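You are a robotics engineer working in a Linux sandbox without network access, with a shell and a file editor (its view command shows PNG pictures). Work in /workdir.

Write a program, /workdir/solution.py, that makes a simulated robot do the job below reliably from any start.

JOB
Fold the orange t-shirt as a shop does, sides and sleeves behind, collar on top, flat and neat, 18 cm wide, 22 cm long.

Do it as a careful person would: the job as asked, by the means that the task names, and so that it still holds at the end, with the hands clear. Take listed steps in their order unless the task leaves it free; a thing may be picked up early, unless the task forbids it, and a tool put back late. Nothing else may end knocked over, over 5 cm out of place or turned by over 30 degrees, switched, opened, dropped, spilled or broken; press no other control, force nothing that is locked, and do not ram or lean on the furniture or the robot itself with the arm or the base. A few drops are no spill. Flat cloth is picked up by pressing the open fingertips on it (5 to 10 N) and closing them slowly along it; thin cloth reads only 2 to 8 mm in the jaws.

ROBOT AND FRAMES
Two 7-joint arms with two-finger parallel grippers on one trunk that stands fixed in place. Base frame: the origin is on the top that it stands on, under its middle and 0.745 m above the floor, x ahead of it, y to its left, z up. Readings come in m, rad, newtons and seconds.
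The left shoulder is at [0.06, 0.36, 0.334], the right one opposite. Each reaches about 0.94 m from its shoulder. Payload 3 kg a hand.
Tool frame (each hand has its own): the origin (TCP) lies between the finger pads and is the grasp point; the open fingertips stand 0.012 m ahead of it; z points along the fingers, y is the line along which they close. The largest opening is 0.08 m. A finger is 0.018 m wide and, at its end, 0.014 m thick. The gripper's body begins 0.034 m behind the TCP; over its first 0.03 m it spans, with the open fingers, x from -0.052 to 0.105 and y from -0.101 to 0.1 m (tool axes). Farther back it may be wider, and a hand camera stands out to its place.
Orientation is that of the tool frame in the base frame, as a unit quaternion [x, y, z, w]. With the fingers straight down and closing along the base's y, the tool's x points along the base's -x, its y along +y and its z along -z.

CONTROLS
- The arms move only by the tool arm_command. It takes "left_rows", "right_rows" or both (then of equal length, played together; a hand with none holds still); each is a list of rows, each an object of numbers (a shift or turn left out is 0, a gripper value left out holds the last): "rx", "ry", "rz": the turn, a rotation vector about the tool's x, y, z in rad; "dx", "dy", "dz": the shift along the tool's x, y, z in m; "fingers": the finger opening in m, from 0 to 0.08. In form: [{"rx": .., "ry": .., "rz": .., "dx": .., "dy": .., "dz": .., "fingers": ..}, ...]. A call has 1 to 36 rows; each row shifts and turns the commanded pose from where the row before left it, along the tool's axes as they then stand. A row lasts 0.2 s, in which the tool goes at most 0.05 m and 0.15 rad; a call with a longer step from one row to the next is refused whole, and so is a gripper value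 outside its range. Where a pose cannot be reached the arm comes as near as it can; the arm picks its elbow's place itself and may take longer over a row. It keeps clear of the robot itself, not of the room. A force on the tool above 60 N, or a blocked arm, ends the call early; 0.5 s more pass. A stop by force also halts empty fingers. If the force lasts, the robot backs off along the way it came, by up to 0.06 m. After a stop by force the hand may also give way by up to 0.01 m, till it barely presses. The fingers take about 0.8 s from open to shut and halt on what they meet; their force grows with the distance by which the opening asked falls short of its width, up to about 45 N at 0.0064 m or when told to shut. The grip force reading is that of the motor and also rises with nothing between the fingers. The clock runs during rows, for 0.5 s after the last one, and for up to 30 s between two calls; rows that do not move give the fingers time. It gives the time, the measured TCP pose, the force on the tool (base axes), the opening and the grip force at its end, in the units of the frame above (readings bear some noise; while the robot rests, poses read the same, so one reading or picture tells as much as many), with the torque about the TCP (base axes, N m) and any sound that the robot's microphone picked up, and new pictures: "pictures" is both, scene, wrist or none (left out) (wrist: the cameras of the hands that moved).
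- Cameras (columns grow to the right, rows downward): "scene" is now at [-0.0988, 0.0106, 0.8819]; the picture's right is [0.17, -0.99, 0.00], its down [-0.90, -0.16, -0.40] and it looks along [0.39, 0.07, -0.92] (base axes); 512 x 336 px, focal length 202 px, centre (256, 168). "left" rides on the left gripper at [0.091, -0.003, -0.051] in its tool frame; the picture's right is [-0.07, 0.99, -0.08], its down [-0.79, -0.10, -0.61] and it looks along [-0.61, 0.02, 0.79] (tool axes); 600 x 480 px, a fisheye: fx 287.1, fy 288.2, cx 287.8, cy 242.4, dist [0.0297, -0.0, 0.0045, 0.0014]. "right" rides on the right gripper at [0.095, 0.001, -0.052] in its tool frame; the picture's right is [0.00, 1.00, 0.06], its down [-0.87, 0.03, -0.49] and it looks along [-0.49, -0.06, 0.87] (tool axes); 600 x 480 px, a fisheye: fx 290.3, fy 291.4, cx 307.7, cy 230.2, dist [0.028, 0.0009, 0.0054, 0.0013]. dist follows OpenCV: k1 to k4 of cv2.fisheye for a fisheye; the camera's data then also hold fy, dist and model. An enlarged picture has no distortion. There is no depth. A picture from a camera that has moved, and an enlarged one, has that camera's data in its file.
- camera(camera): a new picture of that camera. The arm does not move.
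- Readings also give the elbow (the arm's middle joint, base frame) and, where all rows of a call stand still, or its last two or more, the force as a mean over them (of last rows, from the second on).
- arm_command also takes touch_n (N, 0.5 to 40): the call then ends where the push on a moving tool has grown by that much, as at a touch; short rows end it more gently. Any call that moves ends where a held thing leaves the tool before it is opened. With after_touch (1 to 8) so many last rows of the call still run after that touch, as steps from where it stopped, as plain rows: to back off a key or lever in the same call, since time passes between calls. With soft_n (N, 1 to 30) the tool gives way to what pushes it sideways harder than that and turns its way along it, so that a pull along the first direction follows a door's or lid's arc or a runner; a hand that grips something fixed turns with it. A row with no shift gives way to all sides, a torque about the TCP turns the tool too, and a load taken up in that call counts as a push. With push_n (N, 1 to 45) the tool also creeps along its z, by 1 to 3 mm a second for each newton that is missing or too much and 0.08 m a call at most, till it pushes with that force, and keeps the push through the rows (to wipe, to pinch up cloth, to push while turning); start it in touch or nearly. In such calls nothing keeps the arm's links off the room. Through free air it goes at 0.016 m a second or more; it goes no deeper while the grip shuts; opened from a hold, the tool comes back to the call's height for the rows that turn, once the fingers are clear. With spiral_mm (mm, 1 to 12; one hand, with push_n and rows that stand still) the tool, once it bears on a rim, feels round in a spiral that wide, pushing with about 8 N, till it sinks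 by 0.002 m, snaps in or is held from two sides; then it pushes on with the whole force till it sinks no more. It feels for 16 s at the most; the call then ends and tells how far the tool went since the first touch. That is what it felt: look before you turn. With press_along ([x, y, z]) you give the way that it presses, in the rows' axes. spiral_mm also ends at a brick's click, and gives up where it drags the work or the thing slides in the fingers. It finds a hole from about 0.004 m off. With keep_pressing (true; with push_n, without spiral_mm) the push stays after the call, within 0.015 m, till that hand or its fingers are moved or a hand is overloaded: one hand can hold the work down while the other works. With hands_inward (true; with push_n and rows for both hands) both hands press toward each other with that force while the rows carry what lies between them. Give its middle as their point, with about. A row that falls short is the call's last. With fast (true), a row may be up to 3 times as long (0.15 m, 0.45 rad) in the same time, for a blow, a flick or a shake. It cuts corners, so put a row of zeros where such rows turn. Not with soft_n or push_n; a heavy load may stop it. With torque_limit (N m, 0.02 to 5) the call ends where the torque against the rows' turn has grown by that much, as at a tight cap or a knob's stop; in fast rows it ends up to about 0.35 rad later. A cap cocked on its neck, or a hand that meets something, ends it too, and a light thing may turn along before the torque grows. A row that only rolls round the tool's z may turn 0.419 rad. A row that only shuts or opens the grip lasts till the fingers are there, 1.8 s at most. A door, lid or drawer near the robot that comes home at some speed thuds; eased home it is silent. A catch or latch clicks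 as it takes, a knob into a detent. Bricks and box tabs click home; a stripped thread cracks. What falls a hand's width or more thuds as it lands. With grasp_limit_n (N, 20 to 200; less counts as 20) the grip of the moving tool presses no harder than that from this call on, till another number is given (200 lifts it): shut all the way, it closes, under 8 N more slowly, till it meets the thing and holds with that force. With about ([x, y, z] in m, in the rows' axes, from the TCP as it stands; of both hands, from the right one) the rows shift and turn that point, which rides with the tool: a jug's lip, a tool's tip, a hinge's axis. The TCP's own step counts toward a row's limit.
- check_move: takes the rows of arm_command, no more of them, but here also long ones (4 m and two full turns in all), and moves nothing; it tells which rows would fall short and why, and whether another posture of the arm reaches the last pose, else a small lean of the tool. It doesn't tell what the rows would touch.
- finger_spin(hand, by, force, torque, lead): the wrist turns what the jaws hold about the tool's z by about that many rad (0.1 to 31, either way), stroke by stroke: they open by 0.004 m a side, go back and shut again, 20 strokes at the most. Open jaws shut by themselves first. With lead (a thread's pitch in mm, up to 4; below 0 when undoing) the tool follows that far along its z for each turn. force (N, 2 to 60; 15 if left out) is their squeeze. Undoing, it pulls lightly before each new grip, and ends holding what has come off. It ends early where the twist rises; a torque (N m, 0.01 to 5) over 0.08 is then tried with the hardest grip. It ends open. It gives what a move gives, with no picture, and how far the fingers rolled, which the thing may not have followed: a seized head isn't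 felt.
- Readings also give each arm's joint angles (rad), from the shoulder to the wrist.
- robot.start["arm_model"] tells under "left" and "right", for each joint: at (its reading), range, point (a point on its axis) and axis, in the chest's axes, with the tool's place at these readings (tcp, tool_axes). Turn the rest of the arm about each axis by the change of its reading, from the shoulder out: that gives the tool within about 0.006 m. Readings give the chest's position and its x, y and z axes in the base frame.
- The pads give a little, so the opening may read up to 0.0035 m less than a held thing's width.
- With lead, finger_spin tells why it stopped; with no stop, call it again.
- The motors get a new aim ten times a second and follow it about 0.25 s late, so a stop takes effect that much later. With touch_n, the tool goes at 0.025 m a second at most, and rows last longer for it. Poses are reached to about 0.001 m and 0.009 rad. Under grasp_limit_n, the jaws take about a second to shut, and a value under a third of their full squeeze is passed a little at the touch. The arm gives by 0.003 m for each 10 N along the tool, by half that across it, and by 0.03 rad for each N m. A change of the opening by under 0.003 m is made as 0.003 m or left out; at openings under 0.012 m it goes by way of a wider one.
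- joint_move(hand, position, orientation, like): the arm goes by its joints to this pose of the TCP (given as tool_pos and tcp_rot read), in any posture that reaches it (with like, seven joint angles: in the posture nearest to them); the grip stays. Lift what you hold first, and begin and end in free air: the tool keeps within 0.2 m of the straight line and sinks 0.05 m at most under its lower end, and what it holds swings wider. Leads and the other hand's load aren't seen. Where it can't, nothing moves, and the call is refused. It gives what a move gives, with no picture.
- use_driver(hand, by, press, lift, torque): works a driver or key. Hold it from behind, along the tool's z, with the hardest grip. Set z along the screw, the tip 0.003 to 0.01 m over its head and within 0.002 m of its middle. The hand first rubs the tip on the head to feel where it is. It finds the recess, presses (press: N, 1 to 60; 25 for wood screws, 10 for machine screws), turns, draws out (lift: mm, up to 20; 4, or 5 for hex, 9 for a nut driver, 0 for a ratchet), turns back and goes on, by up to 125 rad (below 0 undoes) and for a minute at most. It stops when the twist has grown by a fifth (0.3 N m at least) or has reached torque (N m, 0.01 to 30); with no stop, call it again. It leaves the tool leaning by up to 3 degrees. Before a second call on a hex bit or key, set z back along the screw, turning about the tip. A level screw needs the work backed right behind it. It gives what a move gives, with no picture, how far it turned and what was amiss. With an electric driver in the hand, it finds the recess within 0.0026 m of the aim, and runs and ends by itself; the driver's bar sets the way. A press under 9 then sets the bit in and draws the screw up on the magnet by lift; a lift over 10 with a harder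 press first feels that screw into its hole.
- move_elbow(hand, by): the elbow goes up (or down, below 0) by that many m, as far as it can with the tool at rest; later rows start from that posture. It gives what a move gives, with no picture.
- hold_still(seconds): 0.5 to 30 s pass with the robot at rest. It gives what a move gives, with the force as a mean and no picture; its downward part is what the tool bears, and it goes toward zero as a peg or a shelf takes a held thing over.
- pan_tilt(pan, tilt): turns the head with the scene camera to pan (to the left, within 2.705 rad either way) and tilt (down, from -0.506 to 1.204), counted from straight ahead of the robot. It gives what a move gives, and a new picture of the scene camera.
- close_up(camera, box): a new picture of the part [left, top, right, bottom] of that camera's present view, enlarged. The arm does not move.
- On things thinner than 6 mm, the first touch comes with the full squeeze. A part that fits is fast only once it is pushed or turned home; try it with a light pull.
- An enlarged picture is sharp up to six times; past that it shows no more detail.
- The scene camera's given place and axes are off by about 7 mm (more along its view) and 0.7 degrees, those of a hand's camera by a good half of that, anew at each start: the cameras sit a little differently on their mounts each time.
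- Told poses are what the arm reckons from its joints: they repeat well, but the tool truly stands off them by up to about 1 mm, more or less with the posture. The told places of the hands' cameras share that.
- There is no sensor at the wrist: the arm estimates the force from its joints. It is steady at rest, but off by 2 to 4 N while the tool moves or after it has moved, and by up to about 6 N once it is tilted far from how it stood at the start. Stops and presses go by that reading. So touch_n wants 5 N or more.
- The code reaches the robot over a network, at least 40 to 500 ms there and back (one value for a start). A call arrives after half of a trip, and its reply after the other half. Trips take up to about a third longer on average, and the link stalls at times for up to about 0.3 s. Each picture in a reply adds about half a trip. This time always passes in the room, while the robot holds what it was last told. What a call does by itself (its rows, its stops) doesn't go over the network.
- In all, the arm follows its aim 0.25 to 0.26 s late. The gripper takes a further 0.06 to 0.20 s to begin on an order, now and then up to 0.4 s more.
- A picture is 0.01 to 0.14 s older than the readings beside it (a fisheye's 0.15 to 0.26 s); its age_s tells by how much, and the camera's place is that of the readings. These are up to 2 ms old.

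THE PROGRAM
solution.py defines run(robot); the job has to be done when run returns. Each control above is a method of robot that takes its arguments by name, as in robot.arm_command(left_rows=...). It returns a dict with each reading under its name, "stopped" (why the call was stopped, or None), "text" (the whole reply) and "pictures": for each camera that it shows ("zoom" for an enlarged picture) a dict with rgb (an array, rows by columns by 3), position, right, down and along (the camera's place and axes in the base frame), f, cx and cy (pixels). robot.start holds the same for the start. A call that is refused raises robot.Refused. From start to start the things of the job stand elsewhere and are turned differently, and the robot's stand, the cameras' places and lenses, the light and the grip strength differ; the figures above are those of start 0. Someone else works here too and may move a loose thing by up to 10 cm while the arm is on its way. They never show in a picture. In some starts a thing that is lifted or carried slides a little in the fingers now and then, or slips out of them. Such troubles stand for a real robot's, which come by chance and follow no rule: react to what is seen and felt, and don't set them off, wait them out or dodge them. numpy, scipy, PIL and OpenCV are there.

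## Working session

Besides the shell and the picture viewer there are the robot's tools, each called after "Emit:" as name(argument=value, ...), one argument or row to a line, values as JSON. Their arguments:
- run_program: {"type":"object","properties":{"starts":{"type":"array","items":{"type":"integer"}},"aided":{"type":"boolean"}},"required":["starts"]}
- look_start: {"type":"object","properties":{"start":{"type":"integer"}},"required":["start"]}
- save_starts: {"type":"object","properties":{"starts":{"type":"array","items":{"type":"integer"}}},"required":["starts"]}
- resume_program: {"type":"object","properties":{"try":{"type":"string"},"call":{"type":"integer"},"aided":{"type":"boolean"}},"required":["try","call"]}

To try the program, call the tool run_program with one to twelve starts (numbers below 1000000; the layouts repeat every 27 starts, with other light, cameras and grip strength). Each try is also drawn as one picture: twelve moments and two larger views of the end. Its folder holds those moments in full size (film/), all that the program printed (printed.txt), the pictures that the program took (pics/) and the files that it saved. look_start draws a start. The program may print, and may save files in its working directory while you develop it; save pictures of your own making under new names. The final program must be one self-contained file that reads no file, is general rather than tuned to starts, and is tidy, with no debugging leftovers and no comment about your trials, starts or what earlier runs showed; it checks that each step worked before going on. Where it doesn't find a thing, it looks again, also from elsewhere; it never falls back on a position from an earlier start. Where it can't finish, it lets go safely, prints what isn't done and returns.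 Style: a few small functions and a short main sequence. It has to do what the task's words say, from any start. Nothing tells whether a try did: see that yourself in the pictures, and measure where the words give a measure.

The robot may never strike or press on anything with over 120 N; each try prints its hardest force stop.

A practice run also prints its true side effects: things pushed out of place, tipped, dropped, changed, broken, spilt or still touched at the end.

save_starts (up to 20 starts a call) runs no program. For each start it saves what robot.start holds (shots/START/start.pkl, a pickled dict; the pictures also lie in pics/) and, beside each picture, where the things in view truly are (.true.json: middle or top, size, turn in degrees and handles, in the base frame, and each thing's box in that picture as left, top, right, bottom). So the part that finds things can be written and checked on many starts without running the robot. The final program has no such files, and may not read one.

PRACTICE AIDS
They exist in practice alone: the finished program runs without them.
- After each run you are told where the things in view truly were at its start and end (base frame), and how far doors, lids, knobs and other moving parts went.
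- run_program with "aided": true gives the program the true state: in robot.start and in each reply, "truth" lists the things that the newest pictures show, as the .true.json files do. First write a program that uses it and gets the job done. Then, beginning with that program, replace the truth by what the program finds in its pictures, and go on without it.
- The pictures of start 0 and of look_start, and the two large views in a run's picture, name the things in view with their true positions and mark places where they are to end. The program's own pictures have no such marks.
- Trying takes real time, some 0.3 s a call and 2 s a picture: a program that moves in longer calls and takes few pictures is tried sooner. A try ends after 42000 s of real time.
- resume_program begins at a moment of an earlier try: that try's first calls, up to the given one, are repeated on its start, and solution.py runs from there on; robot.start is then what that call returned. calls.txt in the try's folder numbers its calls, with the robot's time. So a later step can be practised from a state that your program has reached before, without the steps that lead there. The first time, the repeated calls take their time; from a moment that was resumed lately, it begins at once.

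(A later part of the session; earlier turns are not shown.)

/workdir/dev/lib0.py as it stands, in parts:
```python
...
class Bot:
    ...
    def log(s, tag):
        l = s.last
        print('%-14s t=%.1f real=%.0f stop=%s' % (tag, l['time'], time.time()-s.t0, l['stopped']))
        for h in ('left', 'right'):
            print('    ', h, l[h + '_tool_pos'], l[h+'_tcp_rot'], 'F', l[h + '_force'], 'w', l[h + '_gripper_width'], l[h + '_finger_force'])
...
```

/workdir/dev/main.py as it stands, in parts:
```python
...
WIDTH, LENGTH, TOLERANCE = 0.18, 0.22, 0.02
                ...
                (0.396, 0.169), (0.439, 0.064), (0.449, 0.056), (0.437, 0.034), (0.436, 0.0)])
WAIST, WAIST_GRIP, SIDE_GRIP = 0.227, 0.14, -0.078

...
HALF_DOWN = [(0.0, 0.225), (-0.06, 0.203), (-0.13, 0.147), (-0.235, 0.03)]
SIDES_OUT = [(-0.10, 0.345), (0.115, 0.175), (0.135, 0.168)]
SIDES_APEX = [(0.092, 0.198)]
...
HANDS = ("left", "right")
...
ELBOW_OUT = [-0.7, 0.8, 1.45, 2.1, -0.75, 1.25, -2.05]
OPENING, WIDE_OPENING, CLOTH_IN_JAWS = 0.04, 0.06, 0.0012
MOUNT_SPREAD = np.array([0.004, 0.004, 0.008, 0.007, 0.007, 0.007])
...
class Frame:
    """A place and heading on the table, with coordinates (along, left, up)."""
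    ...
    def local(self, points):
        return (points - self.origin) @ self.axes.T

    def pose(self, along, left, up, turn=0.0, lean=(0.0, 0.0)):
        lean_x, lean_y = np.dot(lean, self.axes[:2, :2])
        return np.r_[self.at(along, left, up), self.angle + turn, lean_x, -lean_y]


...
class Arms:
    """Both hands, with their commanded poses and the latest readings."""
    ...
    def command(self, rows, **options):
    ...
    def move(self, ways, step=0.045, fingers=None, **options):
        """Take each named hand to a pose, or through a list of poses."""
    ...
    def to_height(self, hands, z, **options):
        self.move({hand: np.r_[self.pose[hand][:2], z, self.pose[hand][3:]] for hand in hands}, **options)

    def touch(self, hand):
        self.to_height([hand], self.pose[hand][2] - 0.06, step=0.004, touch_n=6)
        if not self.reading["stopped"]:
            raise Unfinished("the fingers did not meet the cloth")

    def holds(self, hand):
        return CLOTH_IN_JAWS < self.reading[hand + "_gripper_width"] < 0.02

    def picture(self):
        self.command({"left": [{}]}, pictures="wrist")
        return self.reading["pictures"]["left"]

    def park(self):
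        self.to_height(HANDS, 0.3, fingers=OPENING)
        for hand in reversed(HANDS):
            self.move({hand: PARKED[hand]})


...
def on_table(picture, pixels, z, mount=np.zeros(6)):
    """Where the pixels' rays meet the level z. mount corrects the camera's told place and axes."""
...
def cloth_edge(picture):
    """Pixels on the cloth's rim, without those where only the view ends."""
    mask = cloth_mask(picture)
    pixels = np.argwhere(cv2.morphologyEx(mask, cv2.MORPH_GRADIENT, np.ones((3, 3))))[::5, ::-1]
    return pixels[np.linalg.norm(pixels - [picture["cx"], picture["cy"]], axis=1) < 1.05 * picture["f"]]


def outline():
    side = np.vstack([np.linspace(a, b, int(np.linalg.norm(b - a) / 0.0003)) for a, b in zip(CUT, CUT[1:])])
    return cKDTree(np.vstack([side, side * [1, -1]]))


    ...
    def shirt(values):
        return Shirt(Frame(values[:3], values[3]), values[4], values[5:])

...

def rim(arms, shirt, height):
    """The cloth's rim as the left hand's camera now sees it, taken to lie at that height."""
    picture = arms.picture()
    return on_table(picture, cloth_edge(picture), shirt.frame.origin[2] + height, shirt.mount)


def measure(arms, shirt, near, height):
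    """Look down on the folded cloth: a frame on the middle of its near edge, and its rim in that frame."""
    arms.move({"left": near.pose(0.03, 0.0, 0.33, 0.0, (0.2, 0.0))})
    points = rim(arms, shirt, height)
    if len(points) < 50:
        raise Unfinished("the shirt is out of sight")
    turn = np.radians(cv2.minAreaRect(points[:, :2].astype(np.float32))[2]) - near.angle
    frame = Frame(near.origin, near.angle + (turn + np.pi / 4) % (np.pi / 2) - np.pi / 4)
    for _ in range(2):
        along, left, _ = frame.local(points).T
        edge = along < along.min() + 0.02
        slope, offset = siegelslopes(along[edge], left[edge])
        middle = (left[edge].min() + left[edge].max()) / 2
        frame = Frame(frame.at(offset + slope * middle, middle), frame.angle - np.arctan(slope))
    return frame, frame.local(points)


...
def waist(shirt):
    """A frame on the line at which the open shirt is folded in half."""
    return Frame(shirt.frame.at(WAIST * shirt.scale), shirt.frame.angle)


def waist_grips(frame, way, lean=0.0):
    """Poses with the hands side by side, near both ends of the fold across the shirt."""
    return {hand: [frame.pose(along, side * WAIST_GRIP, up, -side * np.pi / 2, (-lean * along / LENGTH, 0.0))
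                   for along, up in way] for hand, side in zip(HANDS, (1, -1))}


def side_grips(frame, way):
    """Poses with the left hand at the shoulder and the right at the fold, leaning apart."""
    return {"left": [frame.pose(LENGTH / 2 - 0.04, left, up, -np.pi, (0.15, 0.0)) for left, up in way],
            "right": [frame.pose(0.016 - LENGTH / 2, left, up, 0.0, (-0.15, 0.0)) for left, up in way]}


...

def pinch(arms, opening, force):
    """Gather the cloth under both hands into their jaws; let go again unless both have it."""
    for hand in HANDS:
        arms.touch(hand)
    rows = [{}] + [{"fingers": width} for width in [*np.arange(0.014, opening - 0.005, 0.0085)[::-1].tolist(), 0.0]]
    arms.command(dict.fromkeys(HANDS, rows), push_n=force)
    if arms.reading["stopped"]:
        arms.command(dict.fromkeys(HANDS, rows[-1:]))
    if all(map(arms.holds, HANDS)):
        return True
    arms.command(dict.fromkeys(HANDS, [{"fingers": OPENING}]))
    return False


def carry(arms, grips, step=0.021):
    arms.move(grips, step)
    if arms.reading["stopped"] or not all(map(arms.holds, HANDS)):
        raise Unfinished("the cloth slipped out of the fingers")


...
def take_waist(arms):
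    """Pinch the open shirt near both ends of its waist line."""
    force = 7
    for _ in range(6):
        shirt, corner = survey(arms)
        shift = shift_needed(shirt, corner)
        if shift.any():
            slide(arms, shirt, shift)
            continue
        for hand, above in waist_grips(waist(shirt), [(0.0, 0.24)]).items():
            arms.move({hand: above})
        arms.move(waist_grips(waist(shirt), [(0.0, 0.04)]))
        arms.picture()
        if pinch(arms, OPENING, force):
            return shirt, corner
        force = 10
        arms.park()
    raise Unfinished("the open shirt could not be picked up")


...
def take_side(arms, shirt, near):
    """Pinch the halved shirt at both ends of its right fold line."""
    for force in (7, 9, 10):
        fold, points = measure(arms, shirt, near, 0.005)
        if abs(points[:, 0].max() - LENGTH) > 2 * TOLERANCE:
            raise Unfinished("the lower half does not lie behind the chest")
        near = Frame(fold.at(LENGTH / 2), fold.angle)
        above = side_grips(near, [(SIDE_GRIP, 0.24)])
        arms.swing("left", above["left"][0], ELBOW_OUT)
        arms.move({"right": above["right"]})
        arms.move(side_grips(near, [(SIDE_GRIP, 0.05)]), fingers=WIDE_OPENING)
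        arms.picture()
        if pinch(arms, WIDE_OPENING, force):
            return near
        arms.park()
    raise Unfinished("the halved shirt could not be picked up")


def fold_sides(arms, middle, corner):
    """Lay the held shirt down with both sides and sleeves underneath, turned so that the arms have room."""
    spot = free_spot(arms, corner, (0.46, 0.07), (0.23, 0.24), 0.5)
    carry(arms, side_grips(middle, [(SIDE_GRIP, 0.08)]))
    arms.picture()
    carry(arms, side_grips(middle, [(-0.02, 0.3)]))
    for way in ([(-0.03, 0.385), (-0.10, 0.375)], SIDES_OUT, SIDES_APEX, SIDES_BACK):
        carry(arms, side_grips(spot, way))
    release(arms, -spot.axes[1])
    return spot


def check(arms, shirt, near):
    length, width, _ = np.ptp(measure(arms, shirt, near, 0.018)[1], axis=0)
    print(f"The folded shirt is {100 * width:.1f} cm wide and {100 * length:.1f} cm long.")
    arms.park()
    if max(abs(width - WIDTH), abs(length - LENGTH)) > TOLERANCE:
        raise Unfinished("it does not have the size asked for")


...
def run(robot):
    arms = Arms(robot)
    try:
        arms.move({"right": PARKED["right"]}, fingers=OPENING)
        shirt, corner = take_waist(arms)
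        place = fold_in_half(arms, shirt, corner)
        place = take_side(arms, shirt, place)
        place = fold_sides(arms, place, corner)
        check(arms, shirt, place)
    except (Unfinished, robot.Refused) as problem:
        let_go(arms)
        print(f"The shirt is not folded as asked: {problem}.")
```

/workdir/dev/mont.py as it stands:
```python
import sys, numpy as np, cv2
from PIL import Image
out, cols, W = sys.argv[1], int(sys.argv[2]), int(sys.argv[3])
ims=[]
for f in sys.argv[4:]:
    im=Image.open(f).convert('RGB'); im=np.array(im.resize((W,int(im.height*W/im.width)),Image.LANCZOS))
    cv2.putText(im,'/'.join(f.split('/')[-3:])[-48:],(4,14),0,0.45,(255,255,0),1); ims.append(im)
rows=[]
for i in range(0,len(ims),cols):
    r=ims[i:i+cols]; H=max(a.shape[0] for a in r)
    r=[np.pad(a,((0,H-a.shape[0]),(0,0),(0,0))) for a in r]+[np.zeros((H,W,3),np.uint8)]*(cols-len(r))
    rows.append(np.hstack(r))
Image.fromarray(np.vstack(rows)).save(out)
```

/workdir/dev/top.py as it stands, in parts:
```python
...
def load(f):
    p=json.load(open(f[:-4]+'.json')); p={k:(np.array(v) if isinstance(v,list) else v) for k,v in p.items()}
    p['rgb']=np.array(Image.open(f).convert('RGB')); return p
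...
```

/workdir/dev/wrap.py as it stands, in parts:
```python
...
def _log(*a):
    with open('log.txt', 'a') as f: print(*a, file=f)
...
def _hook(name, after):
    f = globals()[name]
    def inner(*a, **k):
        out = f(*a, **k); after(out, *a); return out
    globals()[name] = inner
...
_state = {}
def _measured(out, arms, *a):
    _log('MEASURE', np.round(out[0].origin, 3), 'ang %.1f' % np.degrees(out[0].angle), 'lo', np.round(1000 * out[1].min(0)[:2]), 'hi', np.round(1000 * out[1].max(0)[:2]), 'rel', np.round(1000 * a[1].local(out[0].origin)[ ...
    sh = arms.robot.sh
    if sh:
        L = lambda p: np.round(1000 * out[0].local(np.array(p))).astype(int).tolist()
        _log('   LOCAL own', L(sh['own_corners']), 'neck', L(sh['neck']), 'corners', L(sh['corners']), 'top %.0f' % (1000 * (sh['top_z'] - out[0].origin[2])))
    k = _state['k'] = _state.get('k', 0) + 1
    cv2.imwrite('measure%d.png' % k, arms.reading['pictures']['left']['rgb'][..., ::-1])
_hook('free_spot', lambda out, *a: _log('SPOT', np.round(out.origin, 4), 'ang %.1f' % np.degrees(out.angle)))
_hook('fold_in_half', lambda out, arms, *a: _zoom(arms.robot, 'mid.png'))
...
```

View /workdir/dev/m.png

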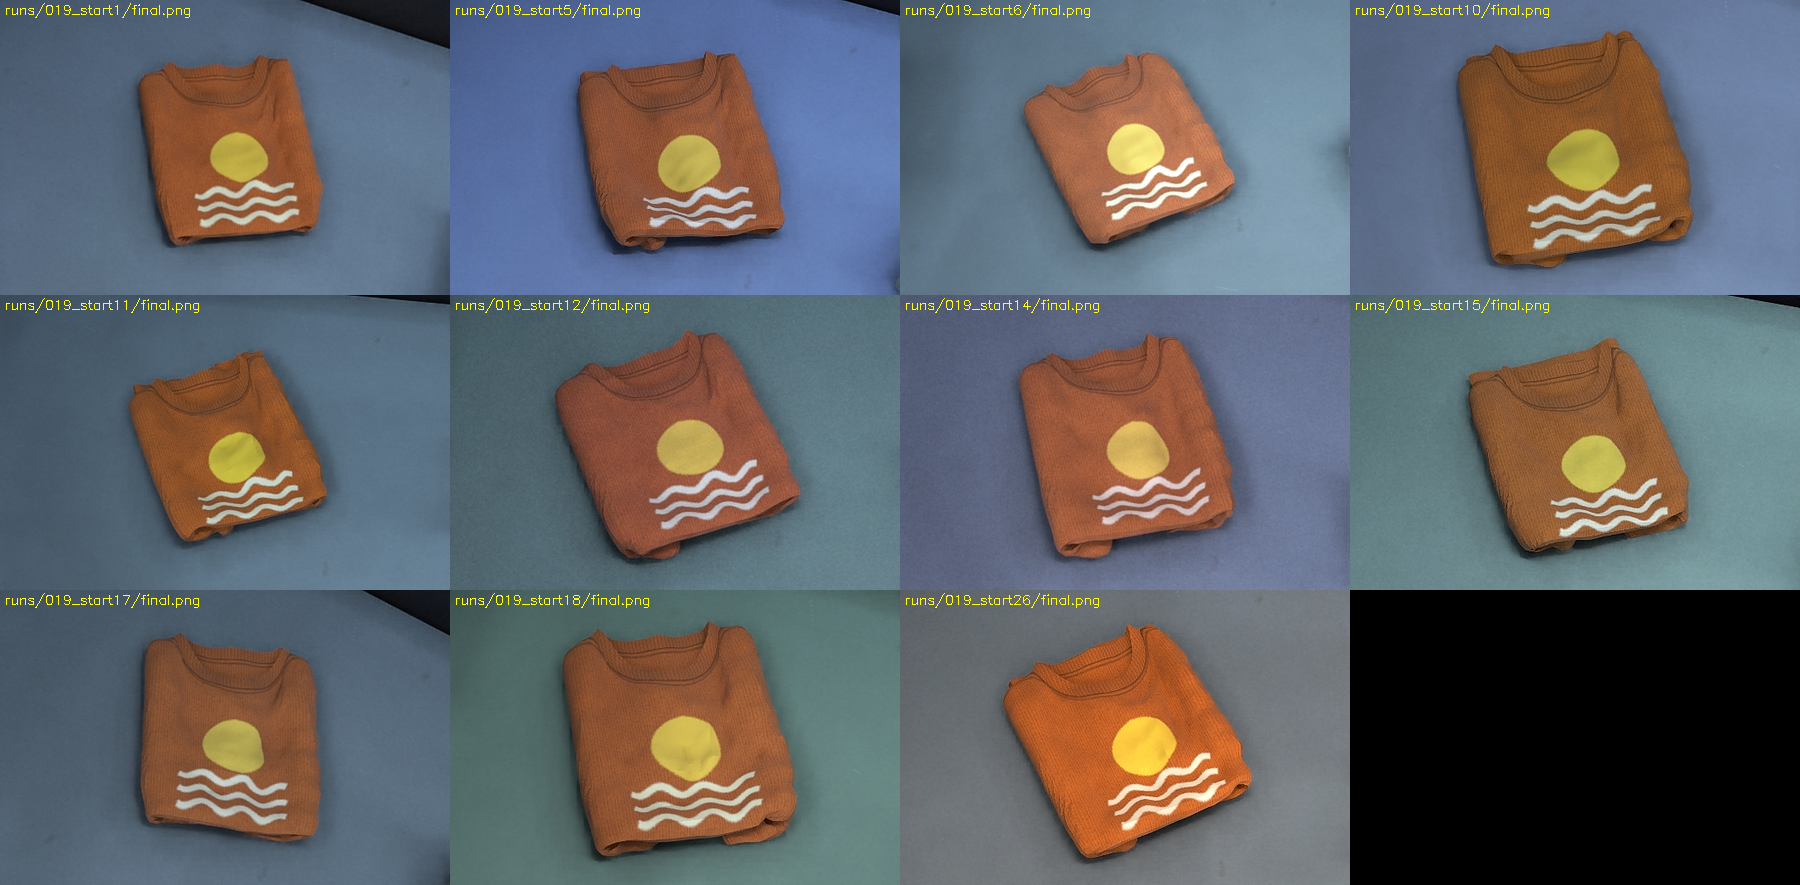

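```bash
cd /workdir; grep MEASURE runs/019_start5/log.txt | tail -1; cat > dev/v3.py <<'EOF'

def _run(robot):
    arms = Arms(robot); F = Frame([0.452, 0.097, -0.008], np.radians(27.5))
    def side(name):
        arms.move({'left': [F.pose(-0.17, 0, 0.2, 0, (-0.2, 0)), F.pose(-0.17, 0, 0.055, 0, (-0.45, 0))]}, fingers=0.08)
        cv2.imwrite(name, arms.picture()['rgb'][::-1, ::-1, ::-1]); arms.move({'left': F.pose(-0.14, 0, 0.1, 0)})
    side('s0.png')
    for along, left in ((-0.095, 0.035), (-0.095, -0.035), (-0.06, 0.035), (-0.06, -0.035)):
        arms.move({'left': [F.pose(along, left, 0.08), F.pose(along, left, 0.055)]}); arms.touch('left')
        arms.move({'left': F.pose(along, left, 0.08)}, step=0.02); arms.picture()
    side('s1.png'); arms.park()
EOF
cat dev/main.py dev/wrap.py dev/v3.py > solution.py
```

```text
MEASURE [ 0.371  0.057 -0.007] ang 28.6 lo [-13. -92.] hi [209.  92.] rel [-104.   -4.] -1.4
```

Emit:
resume_program(
  try="019_start5",
  call=48,
  aided=true,
)

```text
start 5: the program ran to its end; ended at 187 s after 27 calls; force stops 0; side effects: none; picture: runs/020_start5/film.png
truly, at the start (base frame, m): orange t-shirt middle [0.427, 0.151, -0.006], its own corners (two of the hem, then the upper outer ends) [[0.219, 0.346, -0.007], [0.175, 0.016, -0.006], [0.507, -0.114, -0.006], [0.574, 0.386, -0.006]], the middle of its top edge [0.628, 0.124, -0.007], 100% lying open; waybill printer middle [0.405, -0.22, 0.047], turned -120.0 degrees
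truly, at the end (base frame, m): orange t-shirt middle [0.448, 0.097, 0.004], its own corners (two of the hem, then the upper outer ends) [[0.532, 0.154, -0.007], [0.54, 0.112, 0.003], [0.454, 0.129, 0.004], [0.484, 0.063, -0.007]], the middle of its top edge [0.542, 0.145, 0.006], 28% lying open; waybill printer middle [0.405, -0.22, 0.047], turned -120.0 degrees; desk scanner middle [0.443, -0.37, 0.075], turned -84.0 degrees; orange plug middle [0.301, -0.204, -0.003], turned 1.0 degrees; white plug middle [0.238, -0.221, -0.003], turned 24.0 degrees; black plug middle [0.257, -0.45, -0.002], turned 1.0 degrees
```

```bash
cd /workdir; grep -E "touch|own" runs/020_start5/log.txt | sed 's/own.*neck/neck/; s/corners.*//; s/| r.*//' ; python dev/mont.py dev/m.png 3 600 runs/020_start5/{s0,s1,final}.png
```

```text
     neck [0.546, 0.147, 0.007] top 0.038 
#5 to_height/touch/_run t=147.3 real=34 touch l [0.3522, 0.0839, 0.0093] F[1.1, 0.4, 2.7] w0.0800 
     neck [0.544, 0.147, 0.006] top 0.026 
#9 to_height/touch/_run t=155.2 real=66 touch l [0.384, 0.0218, 0.0096] F[0.2, -0.5, 2.7] w0.0800 
#13 to_height/touch/_run t=162.9 real=98 touch l [0.3821, 0.0997, 0.0153] F[1.3, 0.3, 4.0] w0.0800 
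     neck [0.541, 0.146, 0.006] top 0.026 
     neck [0.542, 0.147, 0.007] top 0.028 
#17 to_height/touch/_run t=170.3 real=126 touch l [0.4156, 0.0384, 0.0129] F[-0.4, 1.3, 3.6] w0.0800 
     neck [0.542, 0.144, 0.005] top 0.027 
```

View /workdir/dev/m.png

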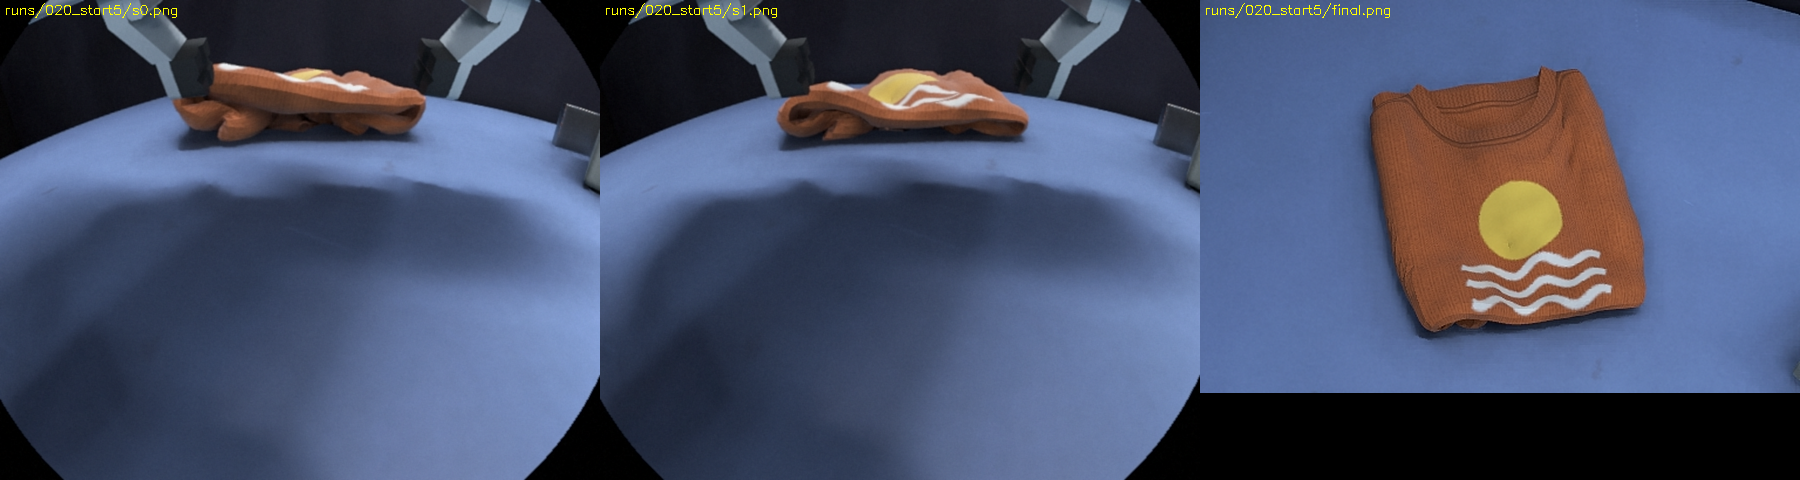

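```bash
cd /workdir; cat > dev/t10.py <<'EOF'
import sys,glob,re,pickle; sys.path.insert(0,'/workdir/dev')
from top import *
from main import *
O=outline().data; out={1:[],2:[]}
for R in sorted(glob.glob('runs/01[89]_*')):
    o,a,s,m=pickle.load(open(R+'/shirt.pkl','rb')); F=Frame(o,a); log=open(R+'/log.txt').read()
    tags=re.findall(r'#\d+ picture/(\S+)',log); fs=sorted(glob.glob(R+'/pics/*left.png'))[1:]; P=dict(zip(tags,fs))
    def rimof(f,h):
        p=load(f); return on_table(p,cloth_edge(p),o[2]+h,m),p
    for k,tag in ((1,'take_waist'),(2,'take_side')):
        if tag not in P: continue
        ref=o+s*O@F.axes[:2] if k==1 else rimof(P['rim/measure/take_side'],0.005)[0]
        pts,p=rimof(P[tag],0.002); pts=pts[np.linalg.norm((pts-p['position'])[:,:2],axis=1)<0.135]
        row=[len(pts)]
        for d in ((0,0),(0.015,0),(-0.015,0),(0,0.015),(0,-0.015),(0.03,0),(-0.03,0),(0,0.03),(0,-0.03),(0,-0.09)):
            row.append(1000*np.percentile(cKDTree(ref[:,:2]-d).query(pts[:,:2])[0],90))
        out[k].append(row)
for k in out: print(k,len(out[k]),'\n min',np.round(np.min(out[k],0),1),'\n med',np.round(np.median(out[k],0),1),'\n max',np.round(np.max(out[k],0),1))
EOF
python dev/t10.py
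```

```text
1 24 
 min [301.    6.3  13.6  12.8  21.1   5.5  21.   25.6  26.2  17.6  76.3] 
 med [360.5  51.7  54.2  49.8  36.8  66.5  57.9  48.4  35.9  81.4 140. ] 
 max [458.   64.7  65.9  65.5  49.7  79.6  67.1  70.7  45.7  94.5 154.3]
2 19 
 min [240.    4.8  13.    8.9   7.8   9.1  27.7  21.4   9.5  13.5  48.1] 
 med [320.    9.2  20.1  19.1  12.   12.9  34.8  34.   14.4  19.6  61.9] 
 max [476.   13.9  28.   28.8  14.8  18.9  42.9  43.7  24.8  28.9  78.6]
```

```bash
cd /workdir; sed -i 's/pts=pts\[np.linalg.norm((pts-p\[.position.\])\[:,:2\],axis=1)<0.135\]/pts=pts[cloth_edge(p)[:,1]<int(sys.argv[1])]/; s/,90))/,int(sys.argv[2])))/; s/rimof(P\[tag\],0.002)/rimof(P[tag],float(sys.argv[3]))/' dev/t10.py; python dev/t10.py 300 85 0.0;  python dev/t10.py 320 85 0.002
```

```text
1 24 
 min [302.    2.6   9.2   6.3   9.    5.3  15.4  16.   23.8  17.1  75.8] 
 med [341.    4.9  12.   12.8  19.5  12.5  23.2  24.   34.4  25.9  85.1] 
 max [451.   14.6  18.6  20.1  29.3  21.7  29.2  33.   44.3  36.6  95.9]
2 19 
 min [262.    4.9  11.5   8.    7.6   7.9  25.9  21.9   8.5   9.7  36.3] 
 med [354.    9.9  18.   20.4  10.8  12.6  32.8  35.1  14.   16.6  59.4] 
 max [551.   16.8  25.7  31.7  16.7  19.5  40.5  46.6  22.1  23.8  75. ]
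1 24 
 min [307.    2.8   8.6   7.1  10.5   5.   14.8  17.7  25.2  16.   74.6] 
 med [350.    6.3  12.   14.7  20.8  12.1  22.3  27.2  35.8  25.2  83.8] 
 max [461.   15.8  17.7  22.5  30.6  20.2  27.5  34.8  45.6  35.1  94.5]
2 19 
 min [278.    4.1  13.    7.4   7.1   8.   27.7  20.9   8.1  11.5  42.7] 
 med [424.   11.3  19.3  20.5  12.5  13.7  34.   35.5  14.8  18.8  61. ] 
 max [559.   17.5  27.5  31.5  18.2  18.4  42.1  46.   23.4  29.8  77.3]
```

```bash
cd /workdir; python - <<'EOF'
s=open('dev/main.py').read()
def rep(a,b):
    global s
    assert s.count(a)==1,(a,s.count(a)); s=s.replace(a,b)
rep('WAIST, WAIST_GRIP, SIDE_GRIP = 0.227,','WAIST, WAIST_GRIP, SIDE_GRIP = 0.226,')
rep(s[s.index('SIDES_OUT ='):s.index('\nHANDS =')],'''SIDES_OUT = [(-0.10, 0.325), (0.115, 0.155), (0.135, 0.148)]
SIDES_APEX = [(0.092, 0.178)]
SIDES_BACK = [(-0.005, 0.079), (-0.038, 0.056), (-0.06, 0.037)]
PATS = [(-0.095, 0.028), (-0.095, -0.028), (-0.02, -0.028), (-0.02, 0.028)]
''')
rep('OPENING, WIDE_OPENING, CLOTH_IN_JAWS = 0.04, 0.06, 0.0012','OPENING, WIDE_OPENING = 0.04, 0.065\nANY_CLOTH, ONE_LAYER, TWO_LAYERS = 0.0012, 0.0022, 0.005\nFINGER_ROW = 300')
rep('''    def holds(self, hand):
        return CLOTH_IN_JAWS <''','''    def holds(self, hand, thickness=ANY_CLOTH):
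        return thickness <''')
rep(s[s.index('def rim('):s.index('def measure')],'''def rim(arms, shirt, height, last_row=np.inf):
    """The cloth's rim as the left hand's camera now sees it, taken to lie at that height."""
    picture = arms.picture()
    edge = cloth_edge(picture)
    return on_table(picture, edge[edge[:, 1] < last_row], shirt.frame.origin[2] + height, shirt.mount)


def lies_still(arms, shirt, earlier_rim):
    """Whether the cloth under the hovering hands is still where it was seen."""
    points = rim(arms, shirt, 0.002, FINGER_ROW)
    return len(points) > 50 and np.mean(cKDTree(earlier_rim[:, :2]).query(points[:, :2])[0] < 0.012) > 0.3


''')
rep('return frame, frame.local(points)','return frame, points')
rep(s[s.index('def pinch'):s.index('def carry')],'''def pinch(arms, opening, force, thickness):
    """Gather the cloth under both hands into their jaws, and tell whether both have enough of it."""
    arms.to_height(HANDS, arms.pose["left"][2] - 0.075, fingers=opening)
    for hand in HANDS:
        arms.touch(hand)
    rows = [{}] + [{"fingers": width} for width in [*np.arange(0.014, opening - 0.005, 0.0085)[::-1].tolist(), 0.0]]
    arms.command(dict.fromkeys(HANDS, rows), push_n=force)
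    if arms.reading["stopped"]:
        arms.command(dict.fromkeys(HANDS, rows[-1:]))
    return all(arms.holds(hand, thickness) for hand in HANDS)


''')
rep('''        arms.move(waist_grips(waist(shirt), [(0.0, 0.04)]))
        arms.picture()
        if pinch(arms, OPENING, force):
            return shirt, corner
        force = 10
        arms.park()
''','''        arms.move(waist_grips(waist(shirt), [(0.0, 0.115)]))
        edge = shirt.frame.origin + shirt.scale * outline().data @ shirt.frame.axes[:2]
        if lies_still(arms, shirt, edge) and pinch(arms, OPENING, force, ONE_LAYER):
            return shirt, corner
        force = 10
        arms.command(dict.fromkeys(HANDS, [{"fingers": OPENING}]))
        arms.park()
''')
rep('''abs(points[:, 0].max() - LENGTH)''','''abs(fold.local(points)[:, 0].max() - LENGTH)''')
rep('''        arms.move(side_grips(near, [(SIDE_GRIP, 0.05)]), fingers=WIDE_OPENING)
        arms.picture()
        if pinch(arms, WIDE_OPENING, force):
            return near
''','''        arms.move(side_grips(near, [(SIDE_GRIP, 0.125)]))
        if lies_still(arms, shirt, points) and pinch(arms, WIDE_OPENING, force, TWO_LAYERS):
            return near
        arms.command(dict.fromkeys(HANDS, [{"fingers": WIDE_OPENING}]))
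''')
rep('''    carry(arms, side_grips(middle, [(SIDE_GRIP, 0.08)]))
    arms.picture()
    carry(arms, side_grips(middle, [(-0.02, 0.3)]))
''','''    carry(arms, side_grips(middle, [(SIDE_GRIP, 0.08), (-0.02, 0.3)]))
''')
rep('''def check(arms, shirt, near):
    length, width, _ = np.ptp(measure(arms, shirt, near, 0.018)[1], axis=0)
''','''def pat_flat(arms, shirt, near):
    """Press the folds down with the spread fingertips."""
    fold, _ = measure(arms, shirt, near, 0.018)
    for along, left in PATS:
        arms.move({"left": [fold.pose(LENGTH / 2 + along, left, up) for up in (0.075, 0.055)]}, fingers=0.08)
        arms.touch("left")
        arms.to_height(["left"], fold.origin[2] + 0.075, step=0.02)


def check(arms, shirt, near):
    fold, points = measure(arms, shirt, near, 0.018)
    length, width, _ = np.ptp(fold.local(points), axis=0)
''')
rep('''        check(arms, shirt, place)''','''        pat_flat(arms, shirt, place)
        check(arms, shirt, place)''')
open('dev/main.py','w').write(s)
w=open('dev/wrap.py').read()
w=w.replace("out[1].min(0)","out[0].local(out[1]).min(0)").replace("out[1].max(0)","out[0].local(out[1]).max(0)")
w=w.replace("_hook('free_spot'","""_hook('rim', lambda out, *a: _state.update(rim=out))
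_hook('lies_still', lambda out, arms, shirt, ref: _log('STILL', out, len(_state['rim']), np.round(1000 * np.percentile(cKDTree(ref[:, :2]).query(_state['rim'][:, :2])[0], (50, 75, 85, 95)), 1)))
_hook('free_spot'""")
open('dev/wrap.py','w').write(w)
EOF
cat > dev/v2.py <<'EOF'

def _variant(robot):
    s = int(_os.getcwd().split('start')[-1]) % 27
    if s in (0, 4, 9, 20, 22, 24): globals().update(OPENING=0.065, HALF_DOWN=[(0.0, 0.212), (-0.057, 0.191), (-0.123, 0.139), (-0.222, 0.03)])
EOF
cat dev/main.py dev/wrap.py dev/v2.py > solution.py; python -c "
import solution
print([27*(100+7*i)+l for i,l in enumerate((0,3,4,7,9,13,19,20,21,22,23,24))])"
```

```text
[2700, 2892, 3082, 3274, 3465, 3658, 3853, 4043, 4233, 4423, 4613, 4803]
```

Emit:
run_program(
  starts=[2700,2892,3082,3274,3465,3658,3853,4043,4233,4423,4613,4803],
  aided=true,
)

```text
start 2700: the program ran to its end; ended at 214 s after 80 calls; force stops 0; side effects: none; picture: runs/021_start2700/film.png
truly, at the start (base frame, m): orange t-shirt middle [0.301, 0.108, -0.003], its own corners (two of the hem, then the upper outer ends) [[0.046, 0.237, -0.003], [0.097, -0.092, -0.003], [0.452, -0.124, -0.002], [0.376, 0.374, -0.002]], the middle of its top edge [0.501, 0.138, -0.003], 100% lying open; waybill printer middle [0.389, -0.246, 0.051], turned -96.0 degrees; orange plug middle [0.271, -0.283, 0.001], turned -53.0 degrees; desk scanner middle [0.408, -0.396, 0.078], turned -86.0 degrees; white plug middle [0.212, -0.261, 0.001], turned 14.0 degrees
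truly, at the end (base frame, m): orange t-shirt middle [0.414, 0.071, 0.006], its own corners (two of the hem, then the upper outer ends) [[0.497, 0.126, -0.004], [0.506, 0.117, -0.003], [0.405, 0.133, 0.005], [0.457, 0.037, -0.004]], the middle of its top edge [0.516, 0.118, 0.008], 28% lying open; waybill printer middle [0.389, -0.246, 0.051], turned -96.0 degrees; desk scanner middle [0.408, -0.396, 0.078], turned -86.0 degrees; orange plug middle [0.271, -0.283, 0.001], turned -53.0 degrees; white plug middle [0.212, -0.261, 0.001], turned 14.0 degrees; black plug middle [0.21, -0.477, 0.002], turned 4.0 degrees
The folded shirt is 19.5 cm wide and 23.3 cm long.

start 2892: the program ran to its end; ended at 205 s after 80 calls; force stops 0; side effects: none; picture: runs/021_start2892/film.png
truly, at the start (base frame, m): orange t-shirt middle [0.368, 0.086, -0.004], its own corners (two of the hem, then the upper outer ends) [[0.129, 0.242, -0.005], [0.144, -0.09, -0.004], [0.493, -0.161, -0.004], [0.471, 0.343, -0.004]], the middle of its top edge [0.571, 0.095, -0.005], 100% lying open; waybill printer middle [0.406, -0.273, 0.049], turned -125.0 degrees; desk scanner middle [0.433, -0.433, 0.076], turned -95.0 degrees
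truly, at the end (base frame, m): orange t-shirt middle [0.451, 0.059, 0.004], its own corners (two of the hem, then the upper outer ends) [[0.537, 0.092, -0.005], [0.555, 0.094, -0.005], [0.455, 0.124, 0.003], [0.488, 0.017, -0.005]], the middle of its top edge [0.555, 0.099, 0.005], 27% lying open; waybill printer middle [0.406, -0.273, 0.049], turned -125.0 degrees; desk scanner middle [0.433, -0.433, 0.076], turned -95.0 degrees; orange plug middle [0.244, -0.242, -0.001], turned 3.0 degrees; white plug middle [0.136, -0.271, -0.001], turned -53.0 degrees; black plug middle [0.225, -0.482, 0.0], turned -5.0 degrees
The folded shirt is 18.2 cm wide and 22.4 cm long.

start 3082: the program ran to its end; ended at 193 s after 80 calls; force stops 0; side effects: none; picture: runs/021_start3082/film.png
truly, at the start (base frame, m): orange t-shirt middle [0.388, 0.071, -0.005], its own corners (two of the hem, then the upper outer ends) [[0.186, 0.272, -0.006], [0.132, -0.056, -0.005], [0.46, -0.197, -0.005], [0.541, 0.301, -0.005]], the middle of its top edge [0.588, 0.038, -0.006], 100% lying open; waybill printer middle [0.45, -0.298, 0.048], turned -97.0 degrees; orange plug middle [0.321, -0.2, -0.002], turned 48.0 degrees; desk scanner middle [0.433, -0.437, 0.075], turned -97.0 degrees
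truly, at the end (base frame, m): orange t-shirt middle [0.449, 0.059, 0.003], its own corners (two of the hem, then the upper outer ends) [[0.54, 0.086, -0.006], [0.549, 0.087, -0.005], [0.442, 0.11, 0.001], [0.495, 0.017, -0.007]], the middle of its top edge [0.551, 0.095, 0.002], 26% lying open; waybill printer middle [0.45, -0.298, 0.048], turned -97.0 degrees; desk scanner middle [0.433, -0.437, 0.075], turned -97.0 degrees; orange plug middle [0.321, -0.2, -0.002], turned 48.0 degrees; white plug middle [0.168, -0.288, -0.002], turned -17.0 degrees; black plug middle [0.224, -0.481, -0.001], turned -7.0 degrees
The folded shirt is 17.6 cm wide and 21.6 cm long.

start 3274: the program ran to its end; ended at 187 s after 67 calls; force stops 0; side effects: none; picture: runs/021_start3274/film.png
truly, at the start (base frame, m): orange t-shirt middle [0.425, 0.107, -0.007], its own corners (two of the hem, then the upper outer ends) [[0.23, 0.315, -0.007], [0.165, -0.011, -0.007], [0.487, -0.163, -0.006], [0.586, 0.332, -0.006]], the middle of its top edge [0.623, 0.067, -0.007], 100% lying open; waybill printer middle [0.424, -0.276, 0.046], turned -91.0 degrees
truly, at the end (base frame, m): orange t-shirt middle [0.453, 0.053, 0.001], its own corners (two of the hem, then the upper outer ends) [[0.536, 0.093, -0.008], [0.555, 0.09, -0.003], [0.461, 0.108, 0.0], [0.487, 0.015, -0.008]], the middle of its top edge [0.556, 0.096, 0.004], 28% lying open; waybill printer middle [0.424, -0.276, 0.046], turned -91.0 degrees; desk scanner middle [0.376, -0.446, 0.074], turned -84.0 degrees; orange plug middle [0.278, -0.218, -0.004], turned 18.0 degrees; white plug middle [0.179, -0.337, -0.004], turned 50.0 degrees; black plug middle [0.215, -0.511, -0.003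], turned -3.0 degrees
The folded shirt is 18.8 cm wide and 22.5 cm long.

start 3465: the program ran to its end; ended at 207 s after 80 calls; force stops 0; side effects: none; picture: runs/021_start3465/film.png
truly, at the start (base frame, m): orange t-shirt middle [0.394, 0.066, 0.001], its own corners (two of the hem, then the upper outer ends) [[0.15, 0.214, 0.0], [0.175, -0.118, 0.001], [0.527, -0.177, 0.001], [0.489, 0.326, 0.001]], the middle of its top edge [0.596, 0.081, 0.0], 100% lying open; waybill printer middle [0.408, -0.274, 0.054], turned -95.0 degrees; desk scanner middle [0.407, -0.431, 0.082], turned -87.0 degrees; orange plug middle [0.306, -0.218, 0.004], turned -58.0 degrees
truly, at the end (base frame, m): orange t-shirt middle [0.452, 0.06, 0.01], its own corners (two of the hem, then the upper outer ends) [[0.541, 0.094, 0.0], [0.555, 0.089, 0.0], [0.461, 0.119, 0.008], [0.486, 0.014, 0.0]], the middle of its top edge [0.559, 0.095, 0.014], 28% lying open; waybill printer middle [0.408, -0.274, 0.054], turned -95.0 degrees; desk scanner middle [0.407, -0.431, 0.082], turned -87.0 degrees; orange plug middle [0.306, -0.218, 0.004], turned -58.0 degrees; white plug middle [0.212, -0.297, 0.004], turned -1.0 degrees; black plug middle [0.211, -0.505, 0.005], turned -7.0 degrees
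The folded shirt is 18.3 cm wide and 22.4 cm long.

start 3658: the program ran to its end; ended at 169 s after 67 calls; force stops 0; side effects: none; picture: runs/021_start3658/film.png
truly, at the start (base frame, m): orange t-shirt middle [0.377, 0.114, -0.004], its own corners (two of the hem, then the upper outer ends) [[0.124, 0.245, -0.005], [0.173, -0.084, -0.004], [0.528, -0.118, -0.004], [0.453, 0.381, -0.004]], the middle of its top edge [0.578, 0.144, -0.005], 100% lying open; waybill printer middle [0.364, -0.288, 0.049], turned -94.0 degrees
truly, at the end (base frame, m): orange t-shirt middle [0.411, 0.061, 0.005], its own corners (two of the hem, then the upper outer ends) [[0.497, 0.097, -0.005], [0.512, 0.09, -0.005], [0.423, 0.111, 0.003], [0.442, 0.021, -0.005]], the middle of its top edge [0.515, 0.103, 0.009], 28% lying open; waybill printer middle [0.364, -0.288, 0.049], turned -94.0 degrees; desk scanner middle [0.347, -0.443, 0.077], turned -87.0 degrees; orange plug middle [0.265, -0.24, -0.001], turned -35.0 degrees; white plug middle [0.143, -0.268, -0.001], turned -29.0 degrees
The folded shirt is 19.3 cm wide and 22.5 cm long.

start 3853: the program ran to its end; ended at 167 s after 67 calls; force stops 0; side effects: none; picture: runs/021_start3853/film.png
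truly, at the start (base frame, m): orange t-shirt middle [0.389, 0.122, -0.004], its own corners (two of the hem, then the upper outer ends) [[0.183, 0.319, -0.004], [0.137, -0.011, -0.004], [0.468, -0.144, -0.003], [0.537, 0.356, -0.003]], the middle of its top edge [0.59, 0.094, -0.004], 100% lying open; waybill printer middle [0.4, -0.285, 0.049], turned -113.0 degrees; desk scanner middle [0.372, -0.429, 0.077], turned -101.0 degrees
truly, at the end (base frame, m): orange t-shirt middle [0.452, 0.058, 0.005], its own corners (two of the hem, then the upper outer ends) [[0.534, 0.075, -0.005], [0.549, 0.1, -0.004], [0.459, 0.112, 0.007], [0.442, 0.015, -0.005]], the middle of its top edge [0.555, 0.103, 0.005], 26% lying open; waybill printer middle [0.4, -0.285, 0.049], turned -113.0 degrees; desk scanner middle [0.372, -0.429, 0.077], turned -101.0 degrees; orange plug middle [0.28, -0.279, -0.001], turned -58.0 degrees; white plug middle [0.189, -0.274, -0.001], turned -35.0 degrees; black plug middle [0.196, -0.477, 0.0], turned -7.0 degrees
The folded shirt is 17.7 cm wide and 22.2 cm long.

start 4043: the program crashed; ended at 175 s after 67 calls; force stops 0; side effects: none; picture: runs/021_start4043/film.png
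truly, at the start (base frame, m): orange t-shirt middle [0.45, 0.139, -0.007], its own corners (two of the hem, then the upper outer ends) [[0.223, 0.313, -0.008], [0.212, -0.02, -0.007], [0.556, -0.117, -0.007], [0.572, 0.387, -0.006]], the middle of its top edge [0.652, 0.132, -0.008], 100% lying open; waybill printer middle [0.396, -0.23, 0.046], turned -97.0 degrees; orange plug middle [0.292, -0.249, -0.004], turned -40.0 degrees; desk scanner middle [0.413, -0.393, 0.074], turned -94.0 degrees
truly, at the end (base frame, m): orange t-shirt middle [0.448, 0.077, 0.001], its own corners (two of the hem, then the upper outer ends) [[0.532, 0.096, -0.008], [0.545, 0.116, -0.008], [0.436, 0.127, 0.0], [0.478, 0.027, -0.008]], the middle of its top edge [0.551, 0.117, 0.003], 27% lying open; waybill printer middle [0.396, -0.23, 0.046], turned -97.0 degrees; desk scanner middle [0.413, -0.393, 0.074], turned -94.0 degrees; orange plug middle [0.292, -0.249, -0.004], turned -40.0 degrees; white plug middle [0.199, -0.198, -0.004], turned 54.0 degrees; black plug middle [0.206, -0.446, -0.003], turned -4.0 degrees
The folded shirt is 18.7 cm wide and 22.0 cm long.
Traceback (most recent call last):
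  File "solution.py", line 554, in run
    _zoom(spy, 'final.png')
    ~~~~~^^^^^^^^^^^^^^^^^^
  File "solution.py", line 549, in _zoom
    cv2.imwrite(name, spy.close_up(camera='scene', box=[int(v) for v in (*(c - h), *(c + h))])['pictures']['zoom']['rgb'][..., ::-1])
                      ~~~~~~~~~~~~^^^^^^^^^^^^^^^^^^^^^^^^^^^^^^^^^^^^^^^^^^^^^^^^^^^^^^^^^^^^
  File "solution.py", line 501, in call
    r = getattr(s._r, name)(**kw); s.n += 1
Refused: -19 is not a number from 0 to 512

start 4233: the program ran to its end; ended at 165 s after 67 calls; force stops 0; side effects: none; picture: runs/021_start4233/film.png
truly, at the start (base frame, m): orange t-shirt middle [0.46, 0.161, -0.006], its own corners (two of the hem, then the upper outer ends) [[0.244, 0.347, -0.006], [0.215, 0.015, -0.006], [0.553, -0.1, -0.005], [0.596, 0.403, -0.005]], the middle of its top edge [0.662, 0.144, -0.006], 100% lying open; waybill printer middle [0.413, -0.268, 0.048], turned -97.0 degrees; orange plug middle [0.293, -0.161, -0.002], turned 27.0 degrees; desk scanner middle [0.396, -0.407, 0.075], turned -97.0 degrees
truly, at the end (base frame, m): orange t-shirt middle [0.456, 0.072, 0.003], its own corners (two of the hem, then the upper outer ends) [[0.541, 0.104, -0.006], [0.558, 0.102, -0.004], [0.462, 0.121, 0.001], [0.489, 0.029, -0.007]], the middle of its top edge [0.559, 0.108, 0.001], 27% lying open; waybill printer middle [0.413, -0.268, 0.048], turned -97.0 degrees; desk scanner middle [0.396, -0.407, 0.075], turned -97.0 degrees; orange plug middle [0.293, -0.161, -0.002], turned 27.0 degrees; white plug middle [0.122, -0.248, -0.002], turned 47.0 degrees; black plug middle [0.186, -0.45, -0.001], turned -7.0 degrees
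The folded shirt is 18.4 cm wide and 22.1 cm long.

start 4423: the program ran to its end; ended at 195 s after 67 calls; force stops 0; side effects: none; picture: runs/021_start4423/film.png
truly, at the start (base frame, m): orange t-shirt middle [0.436, 0.124, 0.001], its own corners (two of the hem, then the upper outer ends) [[0.225, 0.315, 0.001], [0.187, -0.016, 0.001], [0.522, -0.14, 0.002], [0.578, 0.362, 0.002]], the middle of its top edge [0.637, 0.101, 0.001], 100% lying open; waybill printer middle [0.433, -0.259, 0.054], turned -99.0 degrees; orange plug middle [0.322, -0.256, 0.004], turned -13.0 degrees
truly, at the end (base frame, m): orange t-shirt middle [0.451, 0.058, 0.01], its own corners (two of the hem, then the upper outer ends) [[0.538, 0.099, 0.0], [0.55, 0.1, 0.001], [0.443, 0.117, 0.009], [0.491, 0.022, 0.0]], the middle of its top edge [0.554, 0.1, 0.014], 27% lying open; waybill printer middle [0.433, -0.259, 0.054], turned -99.0 degrees; desk scanner middle [0.451, -0.401, 0.082], turned -90.0 degrees; orange plug middle [0.322, -0.256, 0.004], turned -13.0 degrees; white plug middle [0.224, -0.29, 0.004], turned -10.0 degrees; black plug middle [0.247, -0.467, 0.005], turned 0.0 degrees
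The folded shirt is 18.9 cm wide and 22.7 cm long.

start 4613: the program ran to its end; ended at 172 s after 67 calls; force stops 0; side effects: none; picture: runs/021_start4613/film.png
truly, at the start (base frame, m): orange t-shirt middle [0.455, 0.189, -0.002], its own corners (two of the hem, then the upper outer ends) [[0.218, 0.348, -0.003], [0.229, 0.015, -0.002], [0.578, -0.06, -0.002], [0.561, 0.444, -0.002]], the middle of its top edge [0.658, 0.195, -0.003], 100% lying open; waybill printer middle [0.438, -0.214, 0.051], turned -106.0 degrees; orange plug middle [0.339, -0.198, 0.001], turned -43.0 degrees; desk scanner middle [0.465, -0.368, 0.079], turned -99.0 degrees
truly, at the end (base frame, m): orange t-shirt middle [0.445, 0.103, 0.007], its own corners (two of the hem, then the upper outer ends) [[0.52, 0.15, -0.003], [0.545, 0.147, -0.003], [0.453, 0.16, 0.007], [0.471, 0.065, -0.003]], the middle of its top edge [0.544, 0.158, 0.006], 29% lying open; waybill printer middle [0.438, -0.214, 0.051], turned -106.0 degrees; desk scanner middle [0.465, -0.368, 0.079], turned -99.0 degrees; orange plug middle [0.339, -0.198, 0.001], turned -43.0 degrees; white plug middle [0.235, -0.297, 0.001], turned 37.0 degrees; black plug middle [0.284, -0.464, 0.002], turned 3.0 degrees
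The folded shirt is 19.5 cm wide and 22.6 cm long.

start 4803: the program ran to its end; ended at 196 s after 67 calls; force stops 0; side effects: none; picture: runs/021_start4803/film.png
truly, at the start (base frame, m): orange t-shirt middle [0.459, 0.21, 0.0], its own corners (two of the hem, then the upper outer ends) [[0.212, 0.352, 0.0], [0.245, 0.021, 0.0], [0.598, -0.03, 0.001], [0.547, 0.472, 0.001]], the middle of its top edge [0.66, 0.23, 0.0], 100% lying open; waybill printer middle [0.487, -0.214, 0.054], turned -76.0 degrees; desk scanner middle [0.511, -0.371, 0.081], turned -86.0 degrees; orange plug middle [0.375, -0.212, 0.004], turned 17.0 degrees; white plug middle [0.306, -0.201, 0.004], turned -4.0 degrees
truly, at the end (base frame, m): orange t-shirt middle [0.45, 0.102, 0.009], its own corners (two of the hem, then the upper outer ends) [[0.525, 0.16, -0.001], [0.538, 0.154, 0.0], [0.441, 0.158, 0.007], [0.489, 0.08, -0.001]], the middle of its top edge [0.548, 0.161, 0.009], 29% lying open; waybill printer middle [0.487, -0.214, 0.054], turned -76.0 degrees; orange plug middle [0.375, -0.212, 0.004], turned 17.0 degrees; white plug middle [0.306, -0.201, 0.004], turned -4.0 degrees; desk scanner middle [0.511, -0.371, 0.081], turned -86.0 degrees; black plug middle [0.314, -0.454, 0.005], turned 4.0 degrees
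The folded shirt is 19.5 cm wide and 22.6 cm long.
```

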